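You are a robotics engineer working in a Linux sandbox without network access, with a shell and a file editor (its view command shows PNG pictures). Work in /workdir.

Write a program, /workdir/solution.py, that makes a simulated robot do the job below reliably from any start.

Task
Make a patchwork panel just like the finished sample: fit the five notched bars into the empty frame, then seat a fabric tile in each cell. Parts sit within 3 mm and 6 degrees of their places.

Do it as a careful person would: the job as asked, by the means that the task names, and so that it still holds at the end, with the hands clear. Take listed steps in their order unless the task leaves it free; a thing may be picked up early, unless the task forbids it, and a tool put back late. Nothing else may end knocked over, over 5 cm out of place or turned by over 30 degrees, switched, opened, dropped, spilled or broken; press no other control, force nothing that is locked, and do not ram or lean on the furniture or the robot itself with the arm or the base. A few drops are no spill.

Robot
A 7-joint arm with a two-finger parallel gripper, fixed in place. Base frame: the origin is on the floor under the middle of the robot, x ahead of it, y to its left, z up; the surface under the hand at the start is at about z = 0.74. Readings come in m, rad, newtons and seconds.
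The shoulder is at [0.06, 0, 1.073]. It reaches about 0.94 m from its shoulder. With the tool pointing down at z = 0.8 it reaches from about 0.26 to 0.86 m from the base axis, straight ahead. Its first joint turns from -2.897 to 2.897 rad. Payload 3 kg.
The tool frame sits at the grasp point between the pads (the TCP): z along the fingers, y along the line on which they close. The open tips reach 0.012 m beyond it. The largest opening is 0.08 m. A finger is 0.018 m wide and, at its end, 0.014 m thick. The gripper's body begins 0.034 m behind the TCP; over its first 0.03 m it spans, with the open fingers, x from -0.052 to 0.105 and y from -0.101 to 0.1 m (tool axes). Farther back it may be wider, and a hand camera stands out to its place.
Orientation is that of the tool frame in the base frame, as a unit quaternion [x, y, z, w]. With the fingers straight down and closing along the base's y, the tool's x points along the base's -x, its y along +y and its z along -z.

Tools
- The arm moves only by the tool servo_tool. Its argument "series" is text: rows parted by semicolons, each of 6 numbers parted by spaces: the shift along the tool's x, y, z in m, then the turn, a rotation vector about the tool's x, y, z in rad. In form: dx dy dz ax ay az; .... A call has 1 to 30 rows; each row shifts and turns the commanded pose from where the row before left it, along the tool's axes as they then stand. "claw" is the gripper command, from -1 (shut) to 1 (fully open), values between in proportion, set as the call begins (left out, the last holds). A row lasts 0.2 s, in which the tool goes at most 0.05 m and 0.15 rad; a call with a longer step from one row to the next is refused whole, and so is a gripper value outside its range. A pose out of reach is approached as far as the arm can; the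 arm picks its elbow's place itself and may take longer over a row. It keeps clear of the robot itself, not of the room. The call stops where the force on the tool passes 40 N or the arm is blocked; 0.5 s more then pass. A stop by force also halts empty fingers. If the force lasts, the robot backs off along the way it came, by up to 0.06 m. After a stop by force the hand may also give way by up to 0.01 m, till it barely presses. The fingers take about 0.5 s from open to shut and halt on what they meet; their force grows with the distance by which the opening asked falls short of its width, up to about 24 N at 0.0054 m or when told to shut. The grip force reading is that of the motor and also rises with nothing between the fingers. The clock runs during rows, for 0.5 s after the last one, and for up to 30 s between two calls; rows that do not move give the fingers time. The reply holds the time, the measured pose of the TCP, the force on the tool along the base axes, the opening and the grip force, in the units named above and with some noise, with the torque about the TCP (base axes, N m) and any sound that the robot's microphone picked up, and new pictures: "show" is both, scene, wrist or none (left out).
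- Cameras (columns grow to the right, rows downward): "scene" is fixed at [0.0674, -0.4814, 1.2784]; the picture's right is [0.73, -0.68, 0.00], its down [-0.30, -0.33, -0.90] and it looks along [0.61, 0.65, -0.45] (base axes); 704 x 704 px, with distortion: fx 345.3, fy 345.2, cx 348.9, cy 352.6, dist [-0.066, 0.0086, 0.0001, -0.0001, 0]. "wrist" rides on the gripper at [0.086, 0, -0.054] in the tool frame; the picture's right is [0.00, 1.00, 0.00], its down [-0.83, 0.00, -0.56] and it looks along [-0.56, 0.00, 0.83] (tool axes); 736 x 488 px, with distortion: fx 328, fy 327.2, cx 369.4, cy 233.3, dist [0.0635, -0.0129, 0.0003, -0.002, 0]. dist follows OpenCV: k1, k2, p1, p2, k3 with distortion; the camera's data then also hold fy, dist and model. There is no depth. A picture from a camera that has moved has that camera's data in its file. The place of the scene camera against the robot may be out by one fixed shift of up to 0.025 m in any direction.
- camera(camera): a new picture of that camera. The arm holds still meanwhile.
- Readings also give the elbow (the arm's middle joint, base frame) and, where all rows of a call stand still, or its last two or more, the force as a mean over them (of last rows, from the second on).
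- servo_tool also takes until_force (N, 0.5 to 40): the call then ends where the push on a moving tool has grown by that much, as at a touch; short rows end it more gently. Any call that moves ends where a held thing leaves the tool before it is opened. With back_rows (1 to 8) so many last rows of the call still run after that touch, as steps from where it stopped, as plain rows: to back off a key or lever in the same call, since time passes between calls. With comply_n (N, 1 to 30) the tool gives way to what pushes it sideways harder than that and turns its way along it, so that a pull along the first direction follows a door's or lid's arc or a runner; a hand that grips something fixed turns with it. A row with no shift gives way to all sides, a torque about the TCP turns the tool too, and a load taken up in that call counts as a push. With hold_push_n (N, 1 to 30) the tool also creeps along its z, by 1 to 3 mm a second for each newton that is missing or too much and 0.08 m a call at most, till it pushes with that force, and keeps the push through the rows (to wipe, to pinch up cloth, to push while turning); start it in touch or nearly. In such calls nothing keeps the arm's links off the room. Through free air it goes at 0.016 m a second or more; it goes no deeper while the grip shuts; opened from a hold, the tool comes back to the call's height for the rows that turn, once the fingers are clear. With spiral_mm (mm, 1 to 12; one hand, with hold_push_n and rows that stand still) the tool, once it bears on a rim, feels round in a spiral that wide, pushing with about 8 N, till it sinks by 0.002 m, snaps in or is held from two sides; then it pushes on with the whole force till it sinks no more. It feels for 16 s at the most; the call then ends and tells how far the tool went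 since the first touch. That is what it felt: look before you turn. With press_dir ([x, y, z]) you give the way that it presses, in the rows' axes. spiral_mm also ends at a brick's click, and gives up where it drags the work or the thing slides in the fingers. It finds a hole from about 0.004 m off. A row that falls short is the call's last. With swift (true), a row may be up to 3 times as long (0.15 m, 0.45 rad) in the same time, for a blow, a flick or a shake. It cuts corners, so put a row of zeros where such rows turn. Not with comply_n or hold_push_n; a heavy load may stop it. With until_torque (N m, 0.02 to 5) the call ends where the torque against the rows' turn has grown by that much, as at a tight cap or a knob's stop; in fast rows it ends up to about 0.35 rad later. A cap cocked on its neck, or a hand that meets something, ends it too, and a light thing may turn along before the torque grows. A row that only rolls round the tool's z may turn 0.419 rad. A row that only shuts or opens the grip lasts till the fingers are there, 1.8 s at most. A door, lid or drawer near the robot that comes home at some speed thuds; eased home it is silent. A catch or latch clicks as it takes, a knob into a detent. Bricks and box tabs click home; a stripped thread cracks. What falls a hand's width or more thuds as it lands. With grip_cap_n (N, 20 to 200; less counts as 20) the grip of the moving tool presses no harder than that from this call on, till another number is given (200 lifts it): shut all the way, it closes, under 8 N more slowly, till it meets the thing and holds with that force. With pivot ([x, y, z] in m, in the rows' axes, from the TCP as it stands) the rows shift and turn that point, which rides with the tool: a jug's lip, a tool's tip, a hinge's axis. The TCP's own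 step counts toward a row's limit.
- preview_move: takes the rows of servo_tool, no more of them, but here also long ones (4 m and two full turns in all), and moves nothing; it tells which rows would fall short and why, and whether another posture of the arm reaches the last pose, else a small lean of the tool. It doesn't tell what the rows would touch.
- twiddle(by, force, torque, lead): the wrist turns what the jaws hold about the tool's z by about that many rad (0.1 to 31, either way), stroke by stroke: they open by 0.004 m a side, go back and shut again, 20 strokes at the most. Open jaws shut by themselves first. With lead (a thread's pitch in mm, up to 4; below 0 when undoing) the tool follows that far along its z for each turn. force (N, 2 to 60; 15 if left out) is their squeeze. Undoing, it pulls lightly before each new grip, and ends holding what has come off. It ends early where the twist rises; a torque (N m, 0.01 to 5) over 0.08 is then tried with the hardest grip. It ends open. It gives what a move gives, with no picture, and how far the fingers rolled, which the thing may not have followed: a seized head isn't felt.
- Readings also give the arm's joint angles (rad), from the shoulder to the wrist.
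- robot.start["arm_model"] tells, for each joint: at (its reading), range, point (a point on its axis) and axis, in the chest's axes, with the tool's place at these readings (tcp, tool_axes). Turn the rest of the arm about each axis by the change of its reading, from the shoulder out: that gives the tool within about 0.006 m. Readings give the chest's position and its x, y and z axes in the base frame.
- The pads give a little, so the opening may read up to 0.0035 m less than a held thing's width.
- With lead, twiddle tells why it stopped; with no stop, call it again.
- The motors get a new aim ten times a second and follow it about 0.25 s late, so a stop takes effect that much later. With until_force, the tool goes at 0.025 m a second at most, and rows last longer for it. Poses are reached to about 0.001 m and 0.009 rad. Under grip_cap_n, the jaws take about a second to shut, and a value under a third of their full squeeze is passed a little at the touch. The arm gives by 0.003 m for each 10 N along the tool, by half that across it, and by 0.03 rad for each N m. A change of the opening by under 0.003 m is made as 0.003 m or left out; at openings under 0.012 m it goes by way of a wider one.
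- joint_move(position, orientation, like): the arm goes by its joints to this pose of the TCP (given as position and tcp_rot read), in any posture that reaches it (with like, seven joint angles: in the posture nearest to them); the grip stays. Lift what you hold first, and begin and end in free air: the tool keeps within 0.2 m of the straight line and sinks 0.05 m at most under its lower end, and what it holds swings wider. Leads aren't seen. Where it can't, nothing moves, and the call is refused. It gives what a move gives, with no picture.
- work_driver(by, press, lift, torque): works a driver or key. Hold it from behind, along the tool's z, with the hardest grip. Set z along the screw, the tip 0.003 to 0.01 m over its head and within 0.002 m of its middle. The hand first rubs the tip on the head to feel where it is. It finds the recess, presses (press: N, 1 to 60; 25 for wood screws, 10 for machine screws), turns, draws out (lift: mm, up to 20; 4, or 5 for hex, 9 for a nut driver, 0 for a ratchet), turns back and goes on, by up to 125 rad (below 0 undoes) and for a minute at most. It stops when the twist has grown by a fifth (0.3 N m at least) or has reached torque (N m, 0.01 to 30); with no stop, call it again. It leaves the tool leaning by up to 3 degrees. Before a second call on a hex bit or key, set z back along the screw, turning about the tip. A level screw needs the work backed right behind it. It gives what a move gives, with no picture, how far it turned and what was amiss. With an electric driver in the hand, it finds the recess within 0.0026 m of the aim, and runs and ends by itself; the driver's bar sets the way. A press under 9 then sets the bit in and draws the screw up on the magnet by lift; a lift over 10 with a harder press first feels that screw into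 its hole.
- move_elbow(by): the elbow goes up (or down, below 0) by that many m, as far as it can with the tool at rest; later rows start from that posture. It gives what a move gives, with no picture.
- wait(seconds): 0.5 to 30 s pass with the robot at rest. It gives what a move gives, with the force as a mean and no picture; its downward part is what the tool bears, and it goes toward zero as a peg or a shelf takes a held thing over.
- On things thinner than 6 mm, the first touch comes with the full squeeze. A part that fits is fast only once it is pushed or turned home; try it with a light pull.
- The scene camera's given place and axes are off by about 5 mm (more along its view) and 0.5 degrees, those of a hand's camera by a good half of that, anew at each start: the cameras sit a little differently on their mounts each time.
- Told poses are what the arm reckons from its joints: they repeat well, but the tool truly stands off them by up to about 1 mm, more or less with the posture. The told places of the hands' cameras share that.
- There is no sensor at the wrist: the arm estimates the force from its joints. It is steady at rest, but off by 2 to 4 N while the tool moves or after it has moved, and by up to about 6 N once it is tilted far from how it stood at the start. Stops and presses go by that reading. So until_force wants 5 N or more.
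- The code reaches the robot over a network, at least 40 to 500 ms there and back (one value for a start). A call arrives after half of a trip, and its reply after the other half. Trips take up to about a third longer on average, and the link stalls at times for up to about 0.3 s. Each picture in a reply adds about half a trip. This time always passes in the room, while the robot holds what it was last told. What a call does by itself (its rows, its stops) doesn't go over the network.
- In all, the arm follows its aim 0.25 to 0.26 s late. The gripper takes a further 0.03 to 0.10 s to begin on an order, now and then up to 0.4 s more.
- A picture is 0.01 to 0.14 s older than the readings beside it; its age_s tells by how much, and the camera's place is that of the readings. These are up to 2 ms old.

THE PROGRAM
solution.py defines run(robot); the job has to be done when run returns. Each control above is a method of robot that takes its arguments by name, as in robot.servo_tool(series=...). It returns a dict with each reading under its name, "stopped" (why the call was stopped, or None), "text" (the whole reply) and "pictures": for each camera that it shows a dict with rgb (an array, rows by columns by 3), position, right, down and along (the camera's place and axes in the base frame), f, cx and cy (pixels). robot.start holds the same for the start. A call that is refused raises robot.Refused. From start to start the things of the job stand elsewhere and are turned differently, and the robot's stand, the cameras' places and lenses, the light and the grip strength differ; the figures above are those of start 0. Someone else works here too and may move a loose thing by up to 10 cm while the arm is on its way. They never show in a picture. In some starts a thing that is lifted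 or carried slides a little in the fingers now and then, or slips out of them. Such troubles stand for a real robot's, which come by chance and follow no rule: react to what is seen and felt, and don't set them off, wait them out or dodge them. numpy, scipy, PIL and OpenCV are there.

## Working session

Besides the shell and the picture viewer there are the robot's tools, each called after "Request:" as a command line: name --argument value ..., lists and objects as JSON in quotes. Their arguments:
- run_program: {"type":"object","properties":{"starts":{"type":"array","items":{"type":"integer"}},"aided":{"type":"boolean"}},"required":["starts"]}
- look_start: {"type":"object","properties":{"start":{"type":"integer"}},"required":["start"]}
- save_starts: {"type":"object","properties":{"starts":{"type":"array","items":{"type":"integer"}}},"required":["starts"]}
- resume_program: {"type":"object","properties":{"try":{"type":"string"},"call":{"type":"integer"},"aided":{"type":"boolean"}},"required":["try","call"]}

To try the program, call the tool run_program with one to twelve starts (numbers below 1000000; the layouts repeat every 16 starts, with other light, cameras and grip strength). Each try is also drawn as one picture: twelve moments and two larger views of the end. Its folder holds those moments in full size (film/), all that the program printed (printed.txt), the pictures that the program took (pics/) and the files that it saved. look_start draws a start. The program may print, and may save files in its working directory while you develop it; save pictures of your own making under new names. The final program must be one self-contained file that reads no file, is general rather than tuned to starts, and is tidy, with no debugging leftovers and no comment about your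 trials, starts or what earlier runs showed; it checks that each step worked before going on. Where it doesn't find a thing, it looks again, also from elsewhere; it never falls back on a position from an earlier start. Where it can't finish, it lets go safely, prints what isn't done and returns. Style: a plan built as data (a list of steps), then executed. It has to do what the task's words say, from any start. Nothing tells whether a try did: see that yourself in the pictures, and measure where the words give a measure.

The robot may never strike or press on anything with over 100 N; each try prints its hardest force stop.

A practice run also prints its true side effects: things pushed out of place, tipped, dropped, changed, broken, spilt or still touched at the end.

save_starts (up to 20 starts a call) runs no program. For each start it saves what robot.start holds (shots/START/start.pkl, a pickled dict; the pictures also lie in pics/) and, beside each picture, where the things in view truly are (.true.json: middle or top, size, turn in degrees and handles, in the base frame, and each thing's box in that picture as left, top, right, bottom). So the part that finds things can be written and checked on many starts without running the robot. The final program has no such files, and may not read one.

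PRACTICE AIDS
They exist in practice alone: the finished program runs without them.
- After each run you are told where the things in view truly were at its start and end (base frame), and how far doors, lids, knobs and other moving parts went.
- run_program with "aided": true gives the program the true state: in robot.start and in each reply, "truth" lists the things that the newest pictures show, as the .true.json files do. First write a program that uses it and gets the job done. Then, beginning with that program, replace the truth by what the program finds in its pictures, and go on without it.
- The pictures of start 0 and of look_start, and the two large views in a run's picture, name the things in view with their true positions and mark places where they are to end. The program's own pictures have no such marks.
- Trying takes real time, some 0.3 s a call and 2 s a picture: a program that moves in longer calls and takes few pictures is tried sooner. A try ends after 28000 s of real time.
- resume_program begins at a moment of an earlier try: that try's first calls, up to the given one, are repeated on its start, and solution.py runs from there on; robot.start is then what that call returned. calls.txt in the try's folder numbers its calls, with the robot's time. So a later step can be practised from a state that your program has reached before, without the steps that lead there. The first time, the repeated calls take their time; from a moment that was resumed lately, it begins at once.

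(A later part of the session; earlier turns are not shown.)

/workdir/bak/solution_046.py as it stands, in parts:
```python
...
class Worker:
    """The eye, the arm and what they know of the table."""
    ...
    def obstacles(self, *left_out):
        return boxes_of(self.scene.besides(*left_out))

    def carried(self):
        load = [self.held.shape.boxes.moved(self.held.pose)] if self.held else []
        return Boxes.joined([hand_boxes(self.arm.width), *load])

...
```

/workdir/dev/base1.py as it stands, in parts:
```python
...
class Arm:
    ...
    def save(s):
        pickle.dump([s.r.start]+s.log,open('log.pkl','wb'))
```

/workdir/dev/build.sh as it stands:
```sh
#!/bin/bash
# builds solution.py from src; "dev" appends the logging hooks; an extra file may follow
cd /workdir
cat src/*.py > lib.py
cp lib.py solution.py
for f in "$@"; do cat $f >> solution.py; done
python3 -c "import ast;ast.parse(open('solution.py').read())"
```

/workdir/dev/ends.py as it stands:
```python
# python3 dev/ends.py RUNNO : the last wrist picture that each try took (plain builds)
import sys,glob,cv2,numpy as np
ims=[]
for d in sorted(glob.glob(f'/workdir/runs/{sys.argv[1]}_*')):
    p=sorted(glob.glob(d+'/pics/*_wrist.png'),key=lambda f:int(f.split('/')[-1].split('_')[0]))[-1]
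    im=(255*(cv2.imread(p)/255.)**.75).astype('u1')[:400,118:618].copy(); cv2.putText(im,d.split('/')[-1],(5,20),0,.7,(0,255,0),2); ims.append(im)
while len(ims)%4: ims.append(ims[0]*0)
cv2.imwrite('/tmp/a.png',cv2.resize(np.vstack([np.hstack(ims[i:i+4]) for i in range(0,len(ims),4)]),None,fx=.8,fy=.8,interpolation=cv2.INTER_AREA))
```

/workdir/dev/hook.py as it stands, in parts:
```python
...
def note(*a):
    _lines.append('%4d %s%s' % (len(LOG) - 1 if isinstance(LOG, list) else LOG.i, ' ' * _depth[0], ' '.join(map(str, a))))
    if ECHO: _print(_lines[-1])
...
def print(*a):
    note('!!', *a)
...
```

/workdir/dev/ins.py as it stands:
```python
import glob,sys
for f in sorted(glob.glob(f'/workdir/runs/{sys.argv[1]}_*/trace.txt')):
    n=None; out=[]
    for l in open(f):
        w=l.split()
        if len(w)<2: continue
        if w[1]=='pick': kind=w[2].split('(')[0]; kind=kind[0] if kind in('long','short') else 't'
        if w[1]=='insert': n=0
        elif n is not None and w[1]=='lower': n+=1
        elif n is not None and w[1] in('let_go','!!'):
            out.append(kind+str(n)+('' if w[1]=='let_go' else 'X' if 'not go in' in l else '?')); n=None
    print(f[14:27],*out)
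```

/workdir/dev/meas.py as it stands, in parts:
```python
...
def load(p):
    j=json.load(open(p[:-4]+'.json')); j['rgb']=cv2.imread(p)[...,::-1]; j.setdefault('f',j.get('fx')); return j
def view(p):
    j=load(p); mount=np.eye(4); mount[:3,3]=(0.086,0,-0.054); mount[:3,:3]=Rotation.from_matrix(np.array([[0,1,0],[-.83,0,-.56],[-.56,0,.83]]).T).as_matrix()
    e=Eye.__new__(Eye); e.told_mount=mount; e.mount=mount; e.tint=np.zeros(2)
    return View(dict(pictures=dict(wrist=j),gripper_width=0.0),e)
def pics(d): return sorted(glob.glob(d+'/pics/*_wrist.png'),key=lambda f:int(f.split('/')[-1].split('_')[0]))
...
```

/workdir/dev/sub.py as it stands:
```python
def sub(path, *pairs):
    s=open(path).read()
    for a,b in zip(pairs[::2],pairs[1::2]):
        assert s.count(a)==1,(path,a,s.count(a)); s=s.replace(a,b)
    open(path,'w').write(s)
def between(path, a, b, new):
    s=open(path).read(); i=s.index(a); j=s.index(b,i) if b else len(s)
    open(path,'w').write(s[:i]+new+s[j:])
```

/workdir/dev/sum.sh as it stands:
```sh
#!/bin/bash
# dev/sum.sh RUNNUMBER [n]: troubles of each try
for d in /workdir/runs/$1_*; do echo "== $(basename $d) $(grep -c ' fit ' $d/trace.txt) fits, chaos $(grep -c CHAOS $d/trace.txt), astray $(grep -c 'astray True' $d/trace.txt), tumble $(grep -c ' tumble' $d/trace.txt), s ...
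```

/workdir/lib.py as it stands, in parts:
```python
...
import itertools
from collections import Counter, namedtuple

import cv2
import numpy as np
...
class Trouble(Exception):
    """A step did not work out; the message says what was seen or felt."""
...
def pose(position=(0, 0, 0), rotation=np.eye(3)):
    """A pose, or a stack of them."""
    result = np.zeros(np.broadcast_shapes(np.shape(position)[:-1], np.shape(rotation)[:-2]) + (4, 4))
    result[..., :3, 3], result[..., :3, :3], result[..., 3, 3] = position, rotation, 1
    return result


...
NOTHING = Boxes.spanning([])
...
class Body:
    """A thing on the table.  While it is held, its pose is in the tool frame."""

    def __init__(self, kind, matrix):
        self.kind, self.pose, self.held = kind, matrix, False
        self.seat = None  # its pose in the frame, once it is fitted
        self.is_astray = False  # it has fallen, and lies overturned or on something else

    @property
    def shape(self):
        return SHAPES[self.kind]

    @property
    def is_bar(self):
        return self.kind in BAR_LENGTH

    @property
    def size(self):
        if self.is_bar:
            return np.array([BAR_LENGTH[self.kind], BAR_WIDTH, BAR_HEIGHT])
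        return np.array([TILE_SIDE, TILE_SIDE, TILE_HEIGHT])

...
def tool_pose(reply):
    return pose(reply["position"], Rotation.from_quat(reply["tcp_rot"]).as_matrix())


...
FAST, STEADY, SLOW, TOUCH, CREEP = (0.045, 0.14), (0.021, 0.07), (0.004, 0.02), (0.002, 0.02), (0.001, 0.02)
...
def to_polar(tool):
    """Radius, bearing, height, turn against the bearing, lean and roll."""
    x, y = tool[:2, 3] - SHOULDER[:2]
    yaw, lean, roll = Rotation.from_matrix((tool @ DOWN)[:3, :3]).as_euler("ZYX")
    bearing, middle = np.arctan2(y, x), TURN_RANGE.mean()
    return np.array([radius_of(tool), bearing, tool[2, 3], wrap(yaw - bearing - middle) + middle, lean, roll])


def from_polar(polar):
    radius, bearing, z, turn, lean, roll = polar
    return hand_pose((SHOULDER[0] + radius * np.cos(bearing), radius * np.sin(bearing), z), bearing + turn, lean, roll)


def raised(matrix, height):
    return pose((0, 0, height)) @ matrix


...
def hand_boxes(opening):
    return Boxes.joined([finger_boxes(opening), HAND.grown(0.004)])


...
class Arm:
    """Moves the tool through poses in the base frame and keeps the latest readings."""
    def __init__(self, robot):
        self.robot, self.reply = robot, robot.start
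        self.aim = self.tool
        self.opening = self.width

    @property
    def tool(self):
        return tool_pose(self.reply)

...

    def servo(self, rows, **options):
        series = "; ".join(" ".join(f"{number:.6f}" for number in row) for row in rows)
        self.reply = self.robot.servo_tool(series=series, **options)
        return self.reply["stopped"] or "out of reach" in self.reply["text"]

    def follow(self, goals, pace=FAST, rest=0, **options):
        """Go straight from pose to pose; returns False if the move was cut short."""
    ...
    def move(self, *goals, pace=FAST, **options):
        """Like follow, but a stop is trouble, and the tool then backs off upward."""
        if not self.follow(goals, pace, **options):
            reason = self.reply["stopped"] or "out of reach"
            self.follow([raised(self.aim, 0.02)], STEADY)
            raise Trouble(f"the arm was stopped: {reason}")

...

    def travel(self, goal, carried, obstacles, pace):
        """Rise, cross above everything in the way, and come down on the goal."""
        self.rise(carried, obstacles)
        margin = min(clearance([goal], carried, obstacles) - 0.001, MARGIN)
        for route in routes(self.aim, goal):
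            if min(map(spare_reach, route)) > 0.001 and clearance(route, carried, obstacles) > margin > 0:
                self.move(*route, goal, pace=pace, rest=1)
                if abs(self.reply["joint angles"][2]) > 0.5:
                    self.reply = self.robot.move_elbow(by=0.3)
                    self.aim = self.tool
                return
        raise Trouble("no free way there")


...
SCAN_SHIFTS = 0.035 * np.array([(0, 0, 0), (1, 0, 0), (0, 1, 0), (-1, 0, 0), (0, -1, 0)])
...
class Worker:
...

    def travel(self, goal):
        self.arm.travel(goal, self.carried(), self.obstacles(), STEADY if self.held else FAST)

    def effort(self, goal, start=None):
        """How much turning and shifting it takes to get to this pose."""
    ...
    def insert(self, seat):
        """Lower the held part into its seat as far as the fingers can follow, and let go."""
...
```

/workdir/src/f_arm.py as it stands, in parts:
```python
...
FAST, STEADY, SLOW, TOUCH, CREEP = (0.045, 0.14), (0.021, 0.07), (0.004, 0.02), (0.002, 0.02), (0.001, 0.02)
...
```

```bash
cd /workdir && cat > /tmp/diag.py <<'E'

def run(robot):
    def show(tag, r): print(tag, np.round(r["joint angles"], 2), np.round(r["elbow"], 2), np.round(r["position"], 3), '|', r["text"].split('\n')[0][:170])
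    show('start', robot.start)
    show('elbow', robot.move_elbow(by=0.3))
    r = robot.move_elbow(by=0.05); show('elbow', r)
    arm = Arm(robot); arm.reply = r; arm.aim = arm.tool
    arm.follow([raised(arm.aim, 0.07)]); show('up', arm.reply)
    show('elbow', robot.move_elbow(by=0.3))
    r = arm.reply; b = to_polar(arm.tool)
    like = [b[1], 0.6, 0, 1.4, 0, 1.0, b[1] - (b[1] + b[3])]
    print(np.round(like, 2))
    try:
        show('joint', robot.joint_move(position=list(map(float, r["position"])), orientation=list(map(float, r["tcp_rot"])), like=list(map(float, like))))
    except robot.Refused as e:
        print('refused', e)
E
dev/build.sh /tmp/diag.py; python3 - <<'E'
import pickle,numpy as np,sys
sys.path.insert(0,'/workdir'); from lib import *
L=pickle.load(open('/workdir/runs/048_start321/log.pkl','rb'))
for i,(n,k,r) in enumerate(L):
    if i%45==0 or n=='move_elbow' and i<200:
        q=to_polar(tool_pose(r)); print(i,n[:5],np.round(r['joint angles'],2),np.round(q,2), np.round(L[i-1][2]['joint angles'],2) if n=='move_elbow' else '')
E
```

```text
0 start [ 0.3  -0.4   0.04  2.6   0.02  0.94  0.32] [ 0.4   0.33  1.03 -0.33  0.    0.  ] 
24 move_ [ 0.41  0.45 -0.44  2.1   0.68  0.75  1.06] [ 0.57  0.03  0.86 -1.6   0.26 -0.  ] [ 0.53  0.48 -0.56  2.09  0.76  0.79  1.01]
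45 servo [ 0.88  0.57 -0.07  2.29  0.05  0.19  0.23] [ 0.54  0.79  0.75 -0.25 -0.1  -0.  ] 
90 servo [ 0.06  0.41  0.01  2.23  0.    0.5  -1.47] [ 0.55  0.07  0.83  1.47 -0.   -0.  ] 
135 servo [-0.14  0.67  0.29  2.02 -0.38  0.5  -2.69] [ 0.59  0.16  0.76  2.95 -0.    0.  ] 
180 servo [-0.4   0.61  0.34  2.08 -0.4   0.52 -2.87] [ 0.58 -0.03  0.78  3.14 -0.    0.  ] 
225 servo [ 0.    0.68  0.2   1.82 -0.2   0.66 -1.22] [ 0.65  0.19  0.81  1.35 -0.   -0.01] 
270 servo [-0.26  0.89 -0.04  1.56  0.06  0.7  -0.71] [ 0.69 -0.3   0.76  0.68 -0.    0.  ] 
315 servo [-0.04  0.33  0.16  2.32 -0.11  0.49 -1.33] [ 0.52  0.13  0.84  1.4  -0.   -0.  ] 
360 servo [-0.24  0.45  0.13  2.32 -0.16  0.38 -1.51] [ 0.52 -0.09  0.79  1.62  0.   -0.  ] 
405 servo [-0.25  0.14 -0.2   2.7  -0.15  0.5  -0.39] [ 0.37 -0.48  0.81  0.56  0.21  0.01] 
450 servo [ 0.61  0.31  0.03  2.69 -0.04  0.14  0.56] [ 0.4   0.65  0.77 -0.54  0.    0.  ] 
495 servo [ 0.17  0.42 -0.05  2.12  0.04  0.59  0.13] [ 0.58  0.11  0.85 -0.15 -0.01  0.  ] 
540 servo [ 1.1   0.34 -0.31  2.1  -0.1   0.9  -0.71] [ 0.54  0.75  0.89  0.83  0.26 -0.  ] 
```

Request:
resume_program --try "049_start4014" --call 460

```text
start 4014: the program ran to its end; ended at 789 s after 5 calls; force stops 0; side effects: none; picture: runs/050_start4014/film.png
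truly, at the start (base frame, m): empty panel frame middle [0.724, -0.064, 0.752], turned -90.0 degrees; long lattice bar middle [0.723, 0.239, 0.762], turned -86.0 degrees; long lattice bar middle [0.684, 0.236, 0.762], turned -86.0 degrees; short lattice bar middle [0.644, 0.233, 0.762], turned -86.0 degrees; short lattice bar middle [0.604, 0.23, 0.762], turned -86.0 degrees; short lattice bar middle [0.564, 0.227, 0.762], turned -86.0 degrees; red fabric tile middle [0.678, -0.302, 0.752], turned 26.0 degrees; two-colour fabric tile middle [0.819, -0.346, 0.752], turned -100.0 degrees; two-colour fabric tile middle [0.669, -0.454, 0.752], turned -90.0 degrees; red fabric tile middle [0.402, -0.191, 0.752], turned -174.0 degrees; yellow fabric tile middle [0.614, 0.371, 0.752], turned -26.0 degrees; blue fabric tile middle [0.57, -0.367, 0.752], turned -172.0 degrees; blue fabric tile middle [0.908, 0.106, 0.752], turned 92.0 degrees; yellow fabric tile middle [0.572, -0.499, 0.752], turned -170.0 degrees; red fabric tile middle [0.504, -0.156, 0.752], turned -110.0 degrees; two-colour fabric tile middle [0.487, -0.251, 0.752], turned 72.0 degrees
truly, at the end (base frame, m): 
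start [ 2.86 -1.16 -2.03  1.66 -1.16  1.11 -1.51] [ 0.37 -0.01  1.17] [0.611 0.371 0.818] | clock: 780.5
elbow [ 2.86 -1.16 -2.03  1.66 -1.16  1.11 -1.51] [ 0.37 -0.01  1.17] [0.611 0.371 0.818] | clock: 781.4
elbow [ 2.86 -1.16 -2.03  1.66 -1.16  1.11 -1.51] [ 0.37 -0.01  1.17] [0.611 0.371 0.818] | clock: 782.3
up [ 2.81 -1.08 -1.93  1.68 -1.08  1.2  -1.53] [ 0.36 -0.02  1.2 ] [0.611 0.371 0.889] | clock: 783.3
elbow [ 2.85 -0.99 -2.02  1.69 -0.98  1.13 -1.57] [ 0.35 -0.01  1.22] [0.611 0.371 0.888] | clock: 784.3
[ 0.59  0.6   0.    1.4   0.    1.   -2.1 ]
joint [ 0.45  0.57  0.16  1.76 -0.12  0.83 -2.03] [0.27 0.11 1.3 ] [0.61  0.371 0.889] | clock: 789.2
```

```bash
cd /workdir && cp bak/solution_046.py solution.py; grep move_elbow runs/049_start4014/calls.txt | awk '{printf "%s ",$1}' | cut -c1-150; echo; cat > /tmp/j3.py <<'E'
import pickle,numpy as np,sys,glob,os
sys.path.insert(0,'/workdir'); from lib import *
allm=[];n=0; Q=[]
for f in sorted(glob.glob('/workdir/runs/0[234]*/log.pkl')):
    try: L=pickle.load(open(f,'rb'))
    except Exception: continue
    if not isinstance(L[0],tuple): continue
    R=[(nm,r) for nm,k,r in L if isinstance(r,dict) and 'joint angles' in r]
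    J=np.array([r['joint angles'] for _,r in R]); n+=1
    after=[abs(r['joint angles'][2]) for nm,r in R if nm=='move_elbow']; allm+=after
    Q+= [np.r_[r['joint angles'],to_polar(tool_pose(r))] for _,r in R[::7]]
    if max(after,default=0)>0.9:
        idx=[i for i,(nm,r) in enumerate(R) if nm=='move_elbow' and abs(r['joint angles'][2])>.9]
        print(f[14:27],len(idx),idx[:3],J[idx[0]].round(1),to_polar(tool_pose(R[idx[0]][1]))[:3].round(2),'max',abs(J[:,2]).max().round(1))
print(n,'runs',len(allm),np.histogram(allm,[0,.25,.5,.7,.9,1.2,1.6,2,3])[0]); np.save('/tmp/Q.npy',np.array(Q))
E
python3 /tmp/j3.py | tail -22
```

```text
8 21 26 59 68 71 74 77 80 83 94 115 127 149 159 172 182 195 205 218 230 233 236 239 242 245 258 276 287 306 317 336 348 363 374 387 397 412 422 436 44

021_start28/l 1 [333] [-1.2 -0.1  1.4  3.   0.5  0.1 -3.2] [0.29 0.06 0.81] max 1.4
025_start18/l 1 [10] [ 0.3  0.2 -0.9  2.   0.1  1.4 -0.1] [ 0.47 -0.59  1.01] max 0.9
029_start17/l 1 [593] [ 1.5  0.2 -1.7  3.   1.   0.3 -1.3] [ 0.28 -0.51  0.82] max 1.7
030_start16/l 1 [381] [ 1.8  0.1 -1.9  3.   0.6  0.2 -1. ] [ 0.29 -0.3   0.82] max 1.9
032_start48/l 1 [384] [ 1.6  0.2 -1.7  3.   0.9  0.3 -2.7] [ 0.29 -0.29  0.82] max 1.7
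032_start49/l 1 [395] [ 1.5  0.3 -1.7  3.   1.   0.3 -2.8] [ 0.27 -0.52  0.82] max 1.7
035_start52/l 3 [57, 60, 66] [-2.3  0.2  1.4  2.7 -0.4  0.2 -3.2] [ 0.46 -0.83  0.89] max 1.4
035_start59/l 1 [10] [ 0.3  0.2 -1.   2.1  0.1  1.4 -0.1] [ 0.47 -0.59  1.01] max 1.0
035_start68/l 7 [187, 217, 247] [ 0.3  0.2 -0.9  2.   0.1  1.4 -0.1] [ 0.47 -0.59  1.01] max 1.0
036_start68/l 1 [44] [ 0.4  0.7 -0.9  2.4 -0.5 -0.2 -1.7] [ 0.55 -0.52  0.81] max 0.9
037_start68/l 12 [58, 61, 67] [-2.3  0.2  1.4  2.7 -0.4  0.2 -3.2] [ 0.47 -0.83  0.9 ] max 1.4
038_start27/l 1 [68] [-1.9  0.6  0.9  2.4 -2.8  0.2 -1. ] [ 0.47 -0.8   0.82] max 1.1
038_start68/l 1 [87] [ 0.3  0.2 -0.9  2.   0.1  1.4 -0.1] [ 0.47 -0.59  1.01] max 1.2
039_start105/ 2 [10, 62] [ 0.4  0.2 -1.   2.1  0.1  1.4 -0.1] [ 0.47 -0.59  1.01] max 1.0
042_start111/ 1 [10] [ 0.4  0.2 -1.   2.   0.1  1.4 -0.1] [ 0.47 -0.59  1.01] max 1.0
043_start114/ 3 [54, 57, 63] [-2.3  0.2  1.4  2.7 -0.4  0.2 -3.2] [ 0.46 -0.83  0.89] max 1.4
044_start104/ 5 [769, 780, 789] [-2.1 -0.2  1.8  2.8 -0.8  0.2  2.1] [ 0.37 -0.32  0.83] max 2.3
044_start106/ 3 [792, 801, 804] [ 0.4 -0.1 -0.9  2.6  0.3  0.7  0.9] [ 0.41 -0.41  0.9 ] max 1.0
044_start111/ 1 [10] [ 0.4  0.2 -1.   2.1  0.1  1.4 -0.1] [ 0.47 -0.59  1.01] max 1.0
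045_start104/ 1 [102] [ 1.5  0.1 -0.9  2.6 -0.2  0.2 -2.3] [0.48 0.57 0.89] max 1.0
045_start111/ 1 [10] [ 0.4  0.2 -1.   2.   0.1  1.4 -0.1] [ 0.47 -0.59  1.01] max 1.0
109 runs 927 [129 265 392  91  39   5   5   1]
```

```bash
cd /workdir && python3 - <<'E'
import numpy as np
Q=np.load('/tmp/Q.npy'); print(len(Q))
b=[0,.5,1,1.3,1.6,1.8,2,2.3,2.6,3.5]
for name,x in (('j1-b',Q[:,0]-Q[:,8]),('j3',Q[:,2]),('j5',Q[:,4])): print(name,np.histogram(abs(x),b)[0])
for q in Q[abs(Q[:,4])>1.8][:8]: print(q[:7].round(1),q[7:].round(2))
s=(abs(Q[:,7]-.6)<.08)&(Q[:,9]>1.0); 
for q in Q[s][::60][:4]: print('high',q[:7].round(1),q[7:].round(2))
E
python3 - <<'E'
import sys,json; sys.path.insert(0,'/workdir/dev')
from meas import *
for p in pics('/workdir/runs/049_start4014')[14:26]:
    v=view(p); q=to_polar(v.tool); print(p[-13:-10],v.tool[:3,3].round(2),round(q[0],2),np.degrees(q[[1,3,4,5]]).round(0),end=' | ')
E
```

```text
8937
j1-b [8489  425   13    4    3    1    1    1    0]
j3 [8530  387   12    3    2    2    1    0    0]
j5 [8356  526   12   10    3    5   12    7    6]
[-0.2  0.4  0.2  2.3  2.5  0.2 -3.1] [ 0.46 -0.02  0.78  0.72 -0.5  -0.18]
[-0.6  0.3  0.3  2.8  2.3  1.2 -3.2] [ 0.42 -0.    0.83  0.69 -1.26 -0.18]
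[-0.5  0.3  0.3  2.8  2.5  1.  -3.2] [ 0.41 -0.01  0.81  0.49 -1.12 -0.1 ]
[ 0.3  0.4 -0.1  2.4 -2.4  0.4 -0.5] [0.5  0.16 0.81 2.9  0.73 0.11]
[ 0.8  0.2 -0.1  2.5 -1.8  0.1 -1.1] [0.49 0.83 0.87 2.83 0.53 0.  ]
[-0.7  0.6  0.4  2.1 -2.6  0.6 -0.5] [ 0.64 -0.35  0.82  2.89  1.    0.01]
[-0.7  0.6  0.3  2.  -2.5  0.4 -0.6] [ 0.64 -0.35  0.81  2.88  0.87 -0.  ]
[ 0.2  0.5 -0.   2.3 -2.4  0.4 -0.5] [0.5  0.16 0.76 2.92 0.69 0.13]
high [ 0.   0.3  0.2  2.1 -0.2  0.3 -3. ] [ 0.67  0.24  1.01  3.14  0.52 -0.  ]
high [-0.3  0.3  0.5  2.1 -0.4  0.3 -2.9] [0.67 0.25 1.01 3.14 0.52 0.01]
high [-0.4  0.3 -0.1  2.1  0.1  0.3 -3.2] [ 0.67 -0.56  1.01  3.14  0.52 -0.  ]
high [-0.1  0.3 -0.1  2.1  0.   0.3 -3.2] [ 0.67 -0.17  1.01  3.14  0.52  0.  ]
043 [ 0.82 -0.35  0.82] 0.83 [-25. 195.  12.  -0.] | 050 [ 0.82 -0.35  0.81] 0.83 [-24. 195.  12.  -0.] | 053 [ 0.58 -0.27  0.81] 0.59 [-27. 197.  12.  -0.] | 064 [0.9  0.11 0.83] 0.85 [  7. 169.  40.   5.] | 072 [0.9  0.11 0.81] 0.85 [  7. 169.  39.   4.] | 076 [0.48 0.21 0.82] 0.47 [ 26. 150.  39.   5.] | 087 [0.47 0.21 0.89] 0.46 [ 27. 153.  15.   0.] | 090 [0.5  0.21 0.89] 0.49 [ 25. 155.  14.   0.] | 093 [0.47 0.24 0.89] 0.48 [ 31. 149.  15.   0.] | 097 [0.43 0.21 0.89] 0.43 [ 29. 151.  15.   0.] | 100 [0.47 0.17 0.89] 0.44 [ 23. 157.  15.   0.] | 105 [0.68 0.24 0.83] 0.67 [21. 74. -0.  0.] | 
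```

```bash
cd /workdir && python3 - <<'E'
import sys; sys.path.insert(0,'dev')
from sub import *
sub('src/a_core.py',"from collections import Counter, namedtuple\n","from collections import Counter, namedtuple\nfrom contextlib import suppress\n")
sub('src/f_arm.py',
"""        self.opening = self.width

    @property
    def tool(self):""",
"""        self.opening, self.fell_short = self.width, False

    @property
    def tool(self):""",
"""    def servo(self, rows, **options):""",
"""    @property
    def twist(self):
        \"\"\"How far the upper arm is turned about itself; near a half turn the shoulder has flipped over.\"\"\"
        return abs(self.reply["joint angles"][2])

    def servo(self, rows, **options):""",
"""            reason = self.reply["stopped"] or "out of reach"
""",
"""            reason, self.fell_short = self.reply["stopped"] or "out of reach", not self.reply["stopped"]
""",
"""    def travel(self, goal, carried, obstacles, pace):
""",
"""    def cross(self, goal, carried, obstacles, pace):
""",
"""                self.move(*route, goal, pace=pace, rest=1)
                if abs(self.reply["joint angles"][2]) > 0.5:
                    self.reply = self.robot.move_elbow(by=0.3)
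                    self.aim = self.tool
                return
        raise Trouble("no free way there")
""",
"""                return self.move(*route, goal, pace=pace, rest=1)
        raise Trouble("no free way there")

    def untwist(self, carried, obstacles, pace):
        \"\"\"High above the table, bring the joints back to their usual posture.\"\"\"
        _, bearing, _, turn, _, _ = to_polar(self.aim)
        self.cross(from_polar([0.6, bearing, 1.1, turn, 0, 0]), carried, obstacles, pace)
        with suppress(self.robot.Refused):
            self.reply = self.robot.joint_move(position=self.reply["position"], orientation=self.reply["tcp_rot"],
                                               like=[bearing, 0.3, 0, 1.6, 0, 1.2, -turn])
        self.aim, self.fell_short = self.tool, False

    def travel(self, goal, carried, obstacles, pace):
        \"\"\"Cross to the goal, and arrive with the elbow up and the joints away from their ends.\"\"\"
        if self.twist > 2 or self.fell_short:
            self.untwist(carried, obstacles, pace)
        self.cross(goal, carried, obstacles, pace)
        if self.twist > 0.5:
            self.reply = self.robot.move_elbow(by=0.3)
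            self.aim = self.tool
""")
E
cat > /tmp/diag.py <<'E'

def run(robot):
    def show(tag, r): print(tag, round(r["clock"],1), np.round(r["joint angles"], 2), np.round(r["position"], 2))
    arm = Arm(robot); show('start', robot.start)
    for s in SCAN_SHIFTS[:3]:
        arm.travel(pose(s) @ from_polar([.664, np.radians(35), .89, np.radians(115), np.radians(15), 0]), hand_boxes(0), NOTHING, FAST); show('scan', arm.reply)
    for b, t in ((0.6, -1.7), (-0.6, 3.3), (0.0, 0.0), (-0.8, 1.5), (0.9, 3.3)):
        arm.travel(from_polar([.6, b, 1.1, t, 0, 0]), hand_boxes(0), NOTHING, FAST); s = 1 if b <= 0 else -1
        try:
            arm.reply = robot.joint_move(position=arm.reply["position"], orientation=arm.reply["tcp_rot"], like=[b + s * 2.8, -0.4, -s * 2.8, 1.6, 0, 1.2, -t]); arm.aim = arm.tool; show('flipped', arm.reply)
            arm.cross(from_polar([.75, b, .97, t, 0, 0]), hand_boxes(0), NOTHING, FAST)
            arm.untwist(hand_boxes(0), NOTHING, FAST); show('  back', arm.reply)
        except (robot.Refused, Trouble) as e: print('X', e)
E
dev/build.sh /tmp/diag.py; awk 'length>120' lib.py; grep -n "travel\|def wrap\|'move" dev/hook.py | head
```

```text
37:for _n in ('fit', 'move_aside', 'make_room', 'rake', 'gather', 'pick', 'park', 'insert', 'let_go', 'recover', 'take_stock', 'survey', 'explore', 'inspect', 'search', 'tumble', 'stand_up', 'withdraw'): _wrap(Worker, _n)
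```

Request:
resume_program --try "049_start4014" --call 460

```text
start 4014: the program ran to its end; ended at 903 s after 35 calls; force stops 0; side effects: none; picture: runs/051_start4014/film.png
truly, at the start (base frame, m): empty panel frame middle [0.724, -0.064, 0.752], turned -90.0 degrees; long lattice bar middle [0.723, 0.239, 0.762], turned -86.0 degrees; long lattice bar middle [0.684, 0.236, 0.762], turned -86.0 degrees; short lattice bar middle [0.644, 0.233, 0.762], turned -86.0 degrees; short lattice bar middle [0.604, 0.23, 0.762], turned -86.0 degrees; short lattice bar middle [0.564, 0.227, 0.762], turned -86.0 degrees; red fabric tile middle [0.678, -0.302, 0.752], turned 26.0 degrees; two-colour fabric tile middle [0.819, -0.346, 0.752], turned -100.0 degrees; two-colour fabric tile middle [0.669, -0.454, 0.752], turned -90.0 degrees; red fabric tile middle [0.402, -0.191, 0.752], turned -174.0 degrees; yellow fabric tile middle [0.614, 0.371, 0.752], turned -26.0 degrees; blue fabric tile middle [0.57, -0.367, 0.752], turned -172.0 degrees; blue fabric tile middle [0.908, 0.106, 0.752], turned 92.0 degrees; yellow fabric tile middle [0.572, -0.499, 0.752], turned -170.0 degrees; red fabric tile middle [0.504, -0.156, 0.752], turned -110.0 degrees; two-colour fabric tile middle [0.487, -0.251, 0.752], turned 72.0 degrees
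truly, at the end (base frame, m): 
start 780.5 [ 2.86 -1.16 -2.03  1.66 -1.16  1.11 -1.51] [0.61 0.37 0.82]
scan 790.7 [ 0.62  0.53  0.04  1.84 -0.4   0.71 -1.68] [0.6  0.38 0.89]
scan 792.1 [ 0.58  0.6   0.04  1.72 -0.38  0.75 -1.73] [0.64 0.38 0.89]
scan 793.9 [ 0.68  0.59  0.02  1.74 -0.37  0.76 -1.66] [0.6  0.42 0.89]
flipped 808.6 [-2.06 -0.16  2.62  1.82  0.09  1.19  1.64] [0.56 0.34 1.1 ]
  back 818.9 [ 0.77  0.14 -0.18  1.82  0.04  1.18  1.68] [0.55 0.34 1.1 ]
flipped 832.1 [ 2.06 -0.15 -2.62  1.82 -0.08  1.18 -3.25] [ 0.56 -0.34  1.1 ]
  back 842.1 [-0.65  0.14  0.05  1.81 -0.01  1.2  -3.29] [ 0.55 -0.34  1.1 ]
flipped 853.0 [ 2.65 -0.15 -2.62  1.82 -0.09  1.18  0.06] [0.66 0.   1.1 ]
  back 862.5 [ 0.06  0.14 -0.06  1.81  0.01  1.19 -0.  ] [0.66 0.   1.1 ]
flipped 871.1 [ 1.86 -0.15 -2.64  1.83 -0.08  1.17 -1.45] [ 0.48 -0.43  1.1 ]
  back 881.0 [-0.76  0.14 -0.04  1.82  0.01  1.19 -1.51] [ 0.48 -0.43  1.1 ]
flipped 893.0 [-1.79 -0.16  2.66  1.82  0.08  1.18 -3.36] [0.43 0.47 1.1 ]
  back 903.2 [ 0.83  0.14  0.08  1.82 -0.01  1.18 -3.29] [0.43 0.47 1.1 ]
```

```bash
cd /workdir && sed -i 's/from_polar(\[0.6, bearing, 1.1, turn, 0, 0\])/from_polar([0.65, bearing, 1.1, turn, 0, 0])/' src/f_arm.py && cat > dev/x_flip.py <<'E'

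# test harness: flips the shoulder after some picks
_pick = Worker.pick; _N = [0]
def _pick2(w, part, grip):
    _pick(w, part, grip); _N[0] += 1
    if _N[0] % 4 == 1:
        arm, back = w.arm, w.arm.aim; _, b, _, t, _, _ = to_polar(back); s = 1 if b <= 0 else -1
        w.travel(from_polar([.6, b, 1.1, t, 0, 0]))
        arm.reply = w.robot.joint_move(position=arm.reply["position"], orientation=arm.reply["tcp_rot"], like=[b + s * 2.8, -0.4, -s * 2.8, 1.6, 0, 1.2, -t]); arm.aim = arm.tool
        note('FLIP', part.kind, np.round(arm.reply['joint angles'], 1))
        arm.cross(raised(back, .03), w.carried(), w.obstacles(), STEADY)
Worker.pick = _pick2
_unt = Arm.untwist
def _unt2(a, *x):
    _unt(a, *x); note('UNTWIST', np.round(a.reply['joint angles'], 1), round(a.width, 3))
Arm.untwist = _unt2
E
dev/build.sh dev/hook.py dev/x_flip.py
```

```text
(no output)
```

Request:
run_program --starts '[4014,4005]'

```text
start 4014: the program ran to its end; ended at 75 s after 29 calls; force stops 0; side effects: none; picture: runs/052_start4014/film.png
truly, at the start (base frame, m): empty panel frame middle [0.724, -0.064, 0.752], turned -90.0 degrees; long lattice bar middle [0.723, 0.239, 0.762], turned -86.0 degrees; long lattice bar middle [0.684, 0.236, 0.762], turned -86.0 degrees; short lattice bar middle [0.644, 0.233, 0.762], turned -86.0 degrees; short lattice bar middle [0.604, 0.23, 0.762], turned -86.0 degrees; short lattice bar middle [0.564, 0.227, 0.762], turned -86.0 degrees; red fabric tile middle [0.678, -0.302, 0.752], turned 26.0 degrees; two-colour fabric tile middle [0.819, -0.346, 0.752], turned -100.0 degrees; two-colour fabric tile middle [0.669, -0.454, 0.752], turned -90.0 degrees; red fabric tile middle [0.402, -0.191, 0.752], turned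 -174.0 degrees; yellow fabric tile middle [0.614, 0.371, 0.752], turned -26.0 degrees; blue fabric tile middle [0.57, -0.367, 0.752], turned -172.0 degrees; blue fabric tile middle [0.908, 0.106, 0.752], turned 92.0 degrees; yellow fabric tile middle [0.572, -0.499, 0.752], turned -170.0 degrees; red fabric tile middle [0.504, -0.156, 0.752], turned -110.0 degrees; two-colour fabric tile middle [0.487, -0.251, 0.752], turned 72.0 degrees
truly, at the end (base frame, m): empty panel frame middle [0.724, -0.064, 0.752], turned -90.0 degrees; long lattice bar middle [0.723, 0.239, 0.762], turned -86.0 degrees; long lattice bar middle [0.684, 0.236, 0.762], turned -86.0 degrees; short lattice bar middle [0.644, 0.233, 0.762], turned -86.0 degrees; short lattice bar middle [0.604, 0.23, 0.762], turned -86.0 degrees; short lattice bar middle [0.564, 0.227, 0.762], turned -86.0 degrees; red fabric tile middle [0.678, -0.302, 0.752], turned 26.0 degrees; two-colour fabric tile middle [0.819, -0.346, 0.752], turned -100.0 degrees; two-colour fabric tile middle [0.669, -0.454, 0.752], turned -90.0 degrees; red fabric tile middle [0.402, -0.191, 0.752], turned -174.0 degrees; yellow fabric tile middle [0.614, 0.371, 0.752], turned -26.0 degrees; blue fabric tile middle [0.57, -0.367, 0.752], turned -172.0 degrees; blue fabric tile middle [0.908, 0.106, 0.752], turned 92.0 degrees; yellow fabric tile middle [0.572, -0.499, 0.752], turned -170.0 degrees; red fabric tile middle [0.504, -0.156, 0.752], turned -110.0 degrees; two-colour fabric tile middle [0.487, -0.251, 0.752], turned 72.0 degrees
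adcast_shapes
    return _broadcast_shape(*arrays)
RecursionError: maximum recursion depth exceeded

start 4005: the program ran to its end; ended at 70 s after 27 calls; force stops 0; side effects: none; picture: runs/052_start4005/film.png
truly, at the start (base frame, m): empty panel frame middle [0.664, 0.088, 0.752], turned -96.0 degrees; long lattice bar middle [0.817, 0.423, 0.747], turned 100.0 degrees; long lattice bar middle [0.697, 0.356, 0.762], turned -116.0 degrees; short lattice bar middle [0.661, 0.374, 0.762], turned -116.0 degrees; short lattice bar middle [0.625, 0.392, 0.762], turned -116.0 degrees; short lattice bar middle [0.589, 0.41, 0.762], turned -116.0 degrees; red fabric tile middle [0.694, -0.194, 0.752], turned 1.0 degrees; two-colour fabric tile middle [0.843, -0.251, 0.752], turned 165.0 degrees; two-colour fabric tile middle [0.764, -0.128, 0.752], turned 6.0 degrees; red fabric tile middle [0.603, -0.303, 0.752], turned -107.0 degrees; yellow fabric tile middle [0.488, 0.407, 0.752], turned 70.0 degrees; blue fabric tile middle [0.669, -0.428, 0.752], turned 91.0 degrees; blue fabric tile middle [0.453, 0.049, 0.752], turned -85.0 degrees; yellow fabric tile middle [0.298, -0.22, 0.752], turned 159.0 degrees; red fabric tile middle [0.475, -0.098, 0.752], turned -156.0 degrees; two-colour fabric tile middle [0.456, -0.31, 0.752], turned 101.0 degrees
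truly, at the end (base frame, m): empty panel frame middle [0.664, 0.088, 0.752], turned -96.0 degrees; long lattice bar middle [0.817, 0.423, 0.747], turned 100.0 degrees; long lattice bar middle [0.697, 0.356, 0.762], turned -116.0 degrees; short lattice bar middle [0.661, 0.374, 0.762], turned -116.0 degrees; short lattice bar middle [0.625, 0.392, 0.762], turned -116.0 degrees; short lattice bar middle [0.589, 0.41, 0.762], turned -116.0 degrees; red fabric tile middle [0.694, -0.194, 0.752], turned 1.0 degrees; two-colour fabric tile middle [0.843, -0.251, 0.752], turned 165.0 degrees; two-colour fabric tile middle [0.764, -0.128, 0.752], turned 6.0 degrees; red fabric tile middle [0.603, -0.303, 0.752], turned -107.0 degrees; yellow fabric tile middle [0.488, 0.407, 0.752], turned 70.0 degrees; blue fabric tile middle [0.669, -0.428, 0.752], turned 91.0 degrees; blue fabric tile middle [0.453, 0.049, 0.752], turned -85.0 degrees; yellow fabric tile middle [0.298, -0.22, 0.752], turned 159.0 degrees; red fabric tile middle [0.475, -0.098, 0.752], turned -156.0 degrees; two-colour fabric tile middle [0.456, -0.31, 0.752], turned 101.0 degrees
adcast_shapes
    return _broadcast_shape(*arrays)
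RecursionError: maximum recursion depth exceeded
```

```bash
cd /workdir && grep -n '_pick\b\|_N\b\|_unt\b' dev/hook.py | cut -c1-120; sed -i 's/\b_pick\b/_flip_pick/g; s/\b_pick2\b/_flip_pick2/g; s/\b_N\b/_FLIPS/g' dev/x_flip.py; dev/build.sh dev/hook.py dev/x_flip.py
```

```text
45:_pick = Worker.pick
48:    return _pick(w, part, grip)
```

Request:
run_program --starts '[4014,4005]'

```text
start 4014: the program ran to its end; ended at 1115 s after 681 calls; force stops 0; side effects: none; picture: runs/053_start4014/film.png
truly, at the start (base frame, m): empty panel frame middle [0.724, -0.064, 0.752], turned -90.0 degrees; long lattice bar middle [0.723, 0.239, 0.762], turned -86.0 degrees; long lattice bar middle [0.684, 0.236, 0.762], turned -86.0 degrees; short lattice bar middle [0.644, 0.233, 0.762], turned -86.0 degrees; short lattice bar middle [0.604, 0.23, 0.762], turned -86.0 degrees; short lattice bar middle [0.564, 0.227, 0.762], turned -86.0 degrees; red fabric tile middle [0.678, -0.302, 0.752], turned 26.0 degrees; two-colour fabric tile middle [0.819, -0.346, 0.752], turned -100.0 degrees; two-colour fabric tile middle [0.669, -0.454, 0.752], turned -90.0 degrees; red fabric tile middle [0.402, -0.191, 0.752], turned -174.0 degrees; yellow fabric tile middle [0.614, 0.371, 0.752], turned -26.0 degrees; blue fabric tile middle [0.57, -0.367, 0.752], turned -172.0 degrees; blue fabric tile middle [0.908, 0.106, 0.752], turned 92.0 degrees; yellow fabric tile middle [0.572, -0.499, 0.752], turned -170.0 degrees; red fabric tile middle [0.504, -0.156, 0.752], turned -110.0 degrees; two-colour fabric tile middle [0.487, -0.251, 0.752], turned 72.0 degrees
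truly, at the end (base frame, m):

start 4005: the program ran to its end; ended at 1035 s after 632 calls; force stops 0; side effects: none; picture: runs/053_start4005/film.png
truly, at the start (base frame, m): empty panel frame middle [0.664, 0.088, 0.752], turned -96.0 degrees; long lattice bar middle [0.817, 0.423, 0.747], turned 100.0 degrees; long lattice bar middle [0.697, 0.356, 0.762], turned -116.0 degrees; short lattice bar middle [0.661, 0.374, 0.762], turned -116.0 degrees; short lattice bar middle [0.625, 0.392, 0.762], turned -116.0 degrees; short lattice bar middle [0.589, 0.41, 0.762], turned -116.0 degrees; red fabric tile middle [0.694, -0.194, 0.752], turned 1.0 degrees; two-colour fabric tile middle [0.843, -0.251, 0.752], turned 165.0 degrees; two-colour fabric tile middle [0.764, -0.128, 0.752], turned 6.0 degrees; red fabric tile middle [0.603, -0.303, 0.752], turned -107.0 degrees; yellow fabric tile middle [0.488, 0.407, 0.752], turned 70.0 degrees; blue fabric tile middle [0.669, -0.428, 0.752], turned 91.0 degrees; blue fabric tile middle [0.453, 0.049, 0.752], turned -85.0 degrees; yellow fabric tile middle [0.298, -0.22, 0.752], turned 159.0 degrees; red fabric tile middle [0.475, -0.098, 0.752], turned -156.0 degrees; two-colour fabric tile middle [0.456, -0.31, 0.752], turned 101.0 degrees
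truly, at the end (base frame, m): empty panel frame middle [0.664, 0.088, 0.752], turned -96.0 degrees; long lattice bar middle [0.692, 0.085, 0.757], turned 84.0 degrees; long lattice bar middle [0.635, 0.091, 0.757], turned -96.0 degrees; short lattice bar middle [0.67, 0.144, 0.757], turned 174.0 degrees; short lattice bar middle [0.664, 0.088, 0.757], turned 174.0 degrees; short lattice bar middle [0.657, 0.031, 0.757], turned 174.0 degrees; red fabric tile middle [0.616, 0.179, 0.762], turned -6.0 degrees; two-colour fabric tile middle [0.717, 0.053, 0.762], turned -96.0 degrees; two-colour fabric tile middle [0.603, 0.065, 0.762], turned 173.0 degrees; red fabric tile middle [0.73, 0.167, 0.762], turned -96.0 degrees; yellow fabric tile middle [0.673, 0.173, 0.762], turned 84.0 degrees; blue fabric tile middle [0.66, 0.06, 0.762], turned 84.0 degrees; blue fabric tile middle [0.666, 0.116, 0.762], turned -96.0 degrees; yellow fabric tile middle [0.654, 0.003, 0.762], turned 84.0 degrees; red fabric tile middle [0.711, -0.004, 0.762], turned 174.0 degrees; two-colour fabric tile middle [0.724, 0.11, 0.762], turned -6.0 degrees
```

```bash
cd /workdir && dev/sum.sh 053; grep -h -E 'FLIP|UNTWIST' runs/053_*/trace.txt | cut -c1-70; python3 dev/ins.py 053
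```

```text
== 053_start4005 23 fits, chaos 0, astray 0, tumble 0, stand 0, survey 1,  632 END clock 1034.7 cpu 56
  39 !! gathering far parts: it found no way there; nothing moved
  43 !! gathering far parts: stopped in row 2: the held thing left the tool
 133 !! short bar 1: it found no way there; nothing moved
 225 !! red-1,1: it found no way there; nothing moved
 316 !! two-colour-3,3: it found no way there; nothing moved
 415 !! red-1,4: it found no way there; nothing moved
== 053_start4014 22 fits, chaos 0, astray 0, tumble 0, stand 0, survey 1,  681 END clock 1114.5 cpu 64
  40 !! gathering far parts: it found no way there; nothing moved
 156 !! short bar 1: it found no way there; nothing moved
 296 !! red-1,1: it found no way there; nothing moved
 298 !! red-1,1: stopped in row 21: the held thing left the tool
 395 !! two-colour-3,3: it found no way there; nothing moved
 493 !! red-1,4: it found no way there; nothing moved
053_start4005 l1 l1 s1 s1 s1 t1 t1 t1 t1 t1 t2 t1 t1 t1 t4 t1 t1
053_start4014 l1 l1 s4 s2 s2 t1 t1 t1 t1 t1 t1 t1 t1 t4 t1 t1 t1
```

```bash
cd /workdir && cp bak/src_046/f_arm.py src/f_arm.py && python3 - <<'E'
import sys; sys.path.insert(0,'dev')
from sub import *
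sub('src/f_arm.py',
"""        self.opening = self.width

    @property
    def tool(self):""",
"""        self.opening, self.fell_short = self.width, False

    @property
    def tool(self):""",
"""    def servo(self, rows, **options):""",
"""    @property
    def twist(self):
        \"\"\"How far the upper arm is turned about itself; near a half turn the shoulder has flipped over.\"\"\"
        return abs(self.reply["joint angles"][2])

    def servo(self, rows, **options):""",
"""            reason = self.reply["stopped"] or "out of reach"
""",
"""            reason, self.fell_short = self.reply["stopped"] or "out of reach", not self.reply["stopped"]
""",
"""                if abs(self.reply["joint angles"][2]) > 0.5:
""",
"""                if self.twist > 0.5:
""",
"""        raise Trouble("no free way there")
""",
"""        raise Trouble("no free way there")

    def untwist(self, obstacles):
        \"\"\"With the empty hand high above the table, bring the joints back to their usual posture.\"\"\"
        _, bearing, _, turn, _, _ = to_polar(self.aim)
        self.fell_short = False
        self.travel(from_polar([0.62, bearing, 1.1, turn, 0, 0]), hand_boxes(self.width), obstacles, FAST)
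        with suppress(self.robot.Refused):
            self.reply = self.robot.joint_move(position=self.reply["position"], orientation=self.reply["tcp_rot"],
                                               like=[bearing, 0.2, 0, 1.8, 0, 1.2, -turn])
        self.aim = self.tool
""")
sub('src/h_work.py',
"""    def travel(self, goal):
""",
"""    def travel(self, goal):
        if not self.held and (self.arm.twist > 2 or self.arm.fell_short):
            self.arm.untwist(self.obstacles())
""")
E
cat > dev/x_flip.py <<'E'

# test harness: flips the shoulder after some parts are seated
_flip_press = Worker.press; _FLIPS = [0]
def _flip_press2(w, part):
    _flip_press(w, part); _FLIPS[0] += 1
    if _FLIPS[0] % 4 == 1:
        arm, back = w.arm, w.arm.aim; _, b, _, t, _, _ = to_polar(back); s = 1 if b <= 0 else -1
        w.travel(from_polar([.6, b, 1.1, t, 0, 0]))
        try:
            arm.reply = w.robot.joint_move(position=arm.reply["position"], orientation=arm.reply["tcp_rot"], like=[b + s * 2.8, -0.4, -s * 2.8, 1.6, 0, 1.2, -t]); arm.aim = arm.tool
        except w.robot.Refused: note('FLIP refused')
        arm.travel(back, w.carried(), w.obstacles(), STEADY)
        note('FLIP', part.kind, np.round(arm.reply['joint angles'], 1))
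Worker.press = _flip_press2
_flip_unt = Arm.untwist
def _flip_unt2(a, *x):
    _flip_unt(a, *x); note('UNTWIST', np.round(a.reply['joint angles'], 1))
Arm.untwist = _flip_unt2
E
dev/build.sh dev/hook.py dev/x_flip.py; awk 'length>120' lib.py; diff bak/solution_046.py lib.py | grep -c '^[<>]'
```

```text
24
```

Request:
run_program --starts '[4014]'

```text
start 4014: the program ran to its end; ended at 1094 s after 619 calls; force stops 0; side effects: none; picture: runs/054_start4014/film.png
truly, at the start (base frame, m): empty panel frame middle [0.724, -0.064, 0.752], turned -90.0 degrees; long lattice bar middle [0.723, 0.239, 0.762], turned -86.0 degrees; long lattice bar middle [0.684, 0.236, 0.762], turned -86.0 degrees; short lattice bar middle [0.644, 0.233, 0.762], turned -86.0 degrees; short lattice bar middle [0.604, 0.23, 0.762], turned -86.0 degrees; short lattice bar middle [0.564, 0.227, 0.762], turned -86.0 degrees; red fabric tile middle [0.678, -0.302, 0.752], turned 26.0 degrees; two-colour fabric tile middle [0.819, -0.346, 0.752], turned -100.0 degrees; two-colour fabric tile middle [0.669, -0.454, 0.752], turned -90.0 degrees; red fabric tile middle [0.402, -0.191, 0.752], turned -174.0 degrees; yellow fabric tile middle [0.614, 0.371, 0.752], turned -26.0 degrees; blue fabric tile middle [0.57, -0.367, 0.752], turned -172.0 degrees; blue fabric tile middle [0.908, 0.106, 0.752], turned 92.0 degrees; yellow fabric tile middle [0.572, -0.499, 0.752], turned -170.0 degrees; red fabric tile middle [0.504, -0.156, 0.752], turned -110.0 degrees; two-colour fabric tile middle [0.487, -0.251, 0.752], turned 72.0 degrees
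truly, at the end (base frame, m):
```

```bash
cd /workdir && dev/sum.sh 054; grep -h -E 'FLIP|UNTWIST' runs/054_*/trace.txt | cut -c1-70; python3 dev/ins.py 054
```

```text
== 054_start4014 20 fits, chaos 0, astray 0, tumble 0, stand 0, survey 1,  619 END clock 1093.9 cpu 64
  32 !! gathering far parts: the part is not where it was
  71 !! gathering far parts: stopped in row 28: the held thing left the tool
 351 !! two-colour-1,2: the fingers did not close on the part
 447 !! red-3,4: stopped in row 2: the held thing left the tool
 522 !! blue-2,3: stopped in row 2: the held thing left the tool
 619 !! The panel is finished.
 117  FLIP long [ 2.7 -0.6 -2.8  1.9 -0.3  0.7 -1.5]
 120   UNTWIST [-0.1  0.2  0.   1.7 -0.   1.2 -1.7]
 230  FLIP short [ 2.6 -0.8 -2.7  1.7 -0.4  0.8 -3.1]
 233   UNTWIST [-0.2  0.2  0.   1.7 -0.   1.2 -3.3]
 337  FLIP two-colour [ 2.7 -0.9 -2.7  1.4 -0.5  0.9  1.7]
 340   UNTWIST [-0.1  0.2 -0.   1.7  0.   1.2  1.4]
 482  FLIP red [ 2.6 -0.9 -2.6  1.3 -0.5  1.   1.6]
 485   UNTWIST [-0.1  0.2 -0.1  1.7  0.   1.2  1.4]
 614  FLIP yellow [ 2.5 -0.8 -2.6  1.6 -0.5  0.8  0. ]
 617  UNTWIST [-0.2  0.2 -0.   1.7  0.   1.2 -0.2]
054_start4014 l1 l1 s2 s1 s1 t1 t1 t1 t1 t1 t1 t1 t1 t2 t1 t1 t2
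```

```bash
cd /workdir && dev/build.sh && cp -r src bak/src_055 && cp solution.py bak/solution_055.py && python3 -c "import solution" && grep -c -E 'note\(|pickle|CHAOS|open\(' solution.py; diff bak/solution_046.py solution.py; python3 dev/ends.py 049
```

```text
0
9a10
> from contextlib import suppress
1109c1110
<         self.opening = self.width
---
>         self.opening, self.fell_short = self.width, False
1118a1120,1124
>     @property
>     def twist(self):
>         """How far the upper arm is turned about itself; near a half turn the shoulder has flipped over."""
>         return abs(self.reply["joint angles"][2])
> 
1142c1148
<             reason = self.reply["stopped"] or "out of reach"
---
>             reason, self.fell_short = self.reply["stopped"] or "out of reach", not self.reply["stopped"]
1186c1192
<                 if abs(self.reply["joint angles"][2]) > 0.5:
---
>                 if self.twist > 0.5:
1191a1198,1207
>     def untwist(self, obstacles):
>         """With the empty hand high above the table, bring the joints back to their usual posture."""
>         _, bearing, _, turn, _, _ = to_polar(self.aim)
>         self.fell_short = False
>         self.travel(from_polar([0.62, bearing, 1.1, turn, 0, 0]), hand_boxes(self.width), obstacles, FAST)
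>         with suppress(self.robot.Refused):
>             self.reply = self.robot.joint_move(position=self.reply["position"], orientation=self.reply["tcp_rot"],
>                                                like=[bearing, 0.2, 0, 1.8, 0, 1.2, -turn])
>         self.aim = self.tool
> 
1392a1409,1410
>         if not self.held and (self.arm.twist > 2 or self.arm.fell_short):
>             self.arm.untwist(self.obstacles())
```

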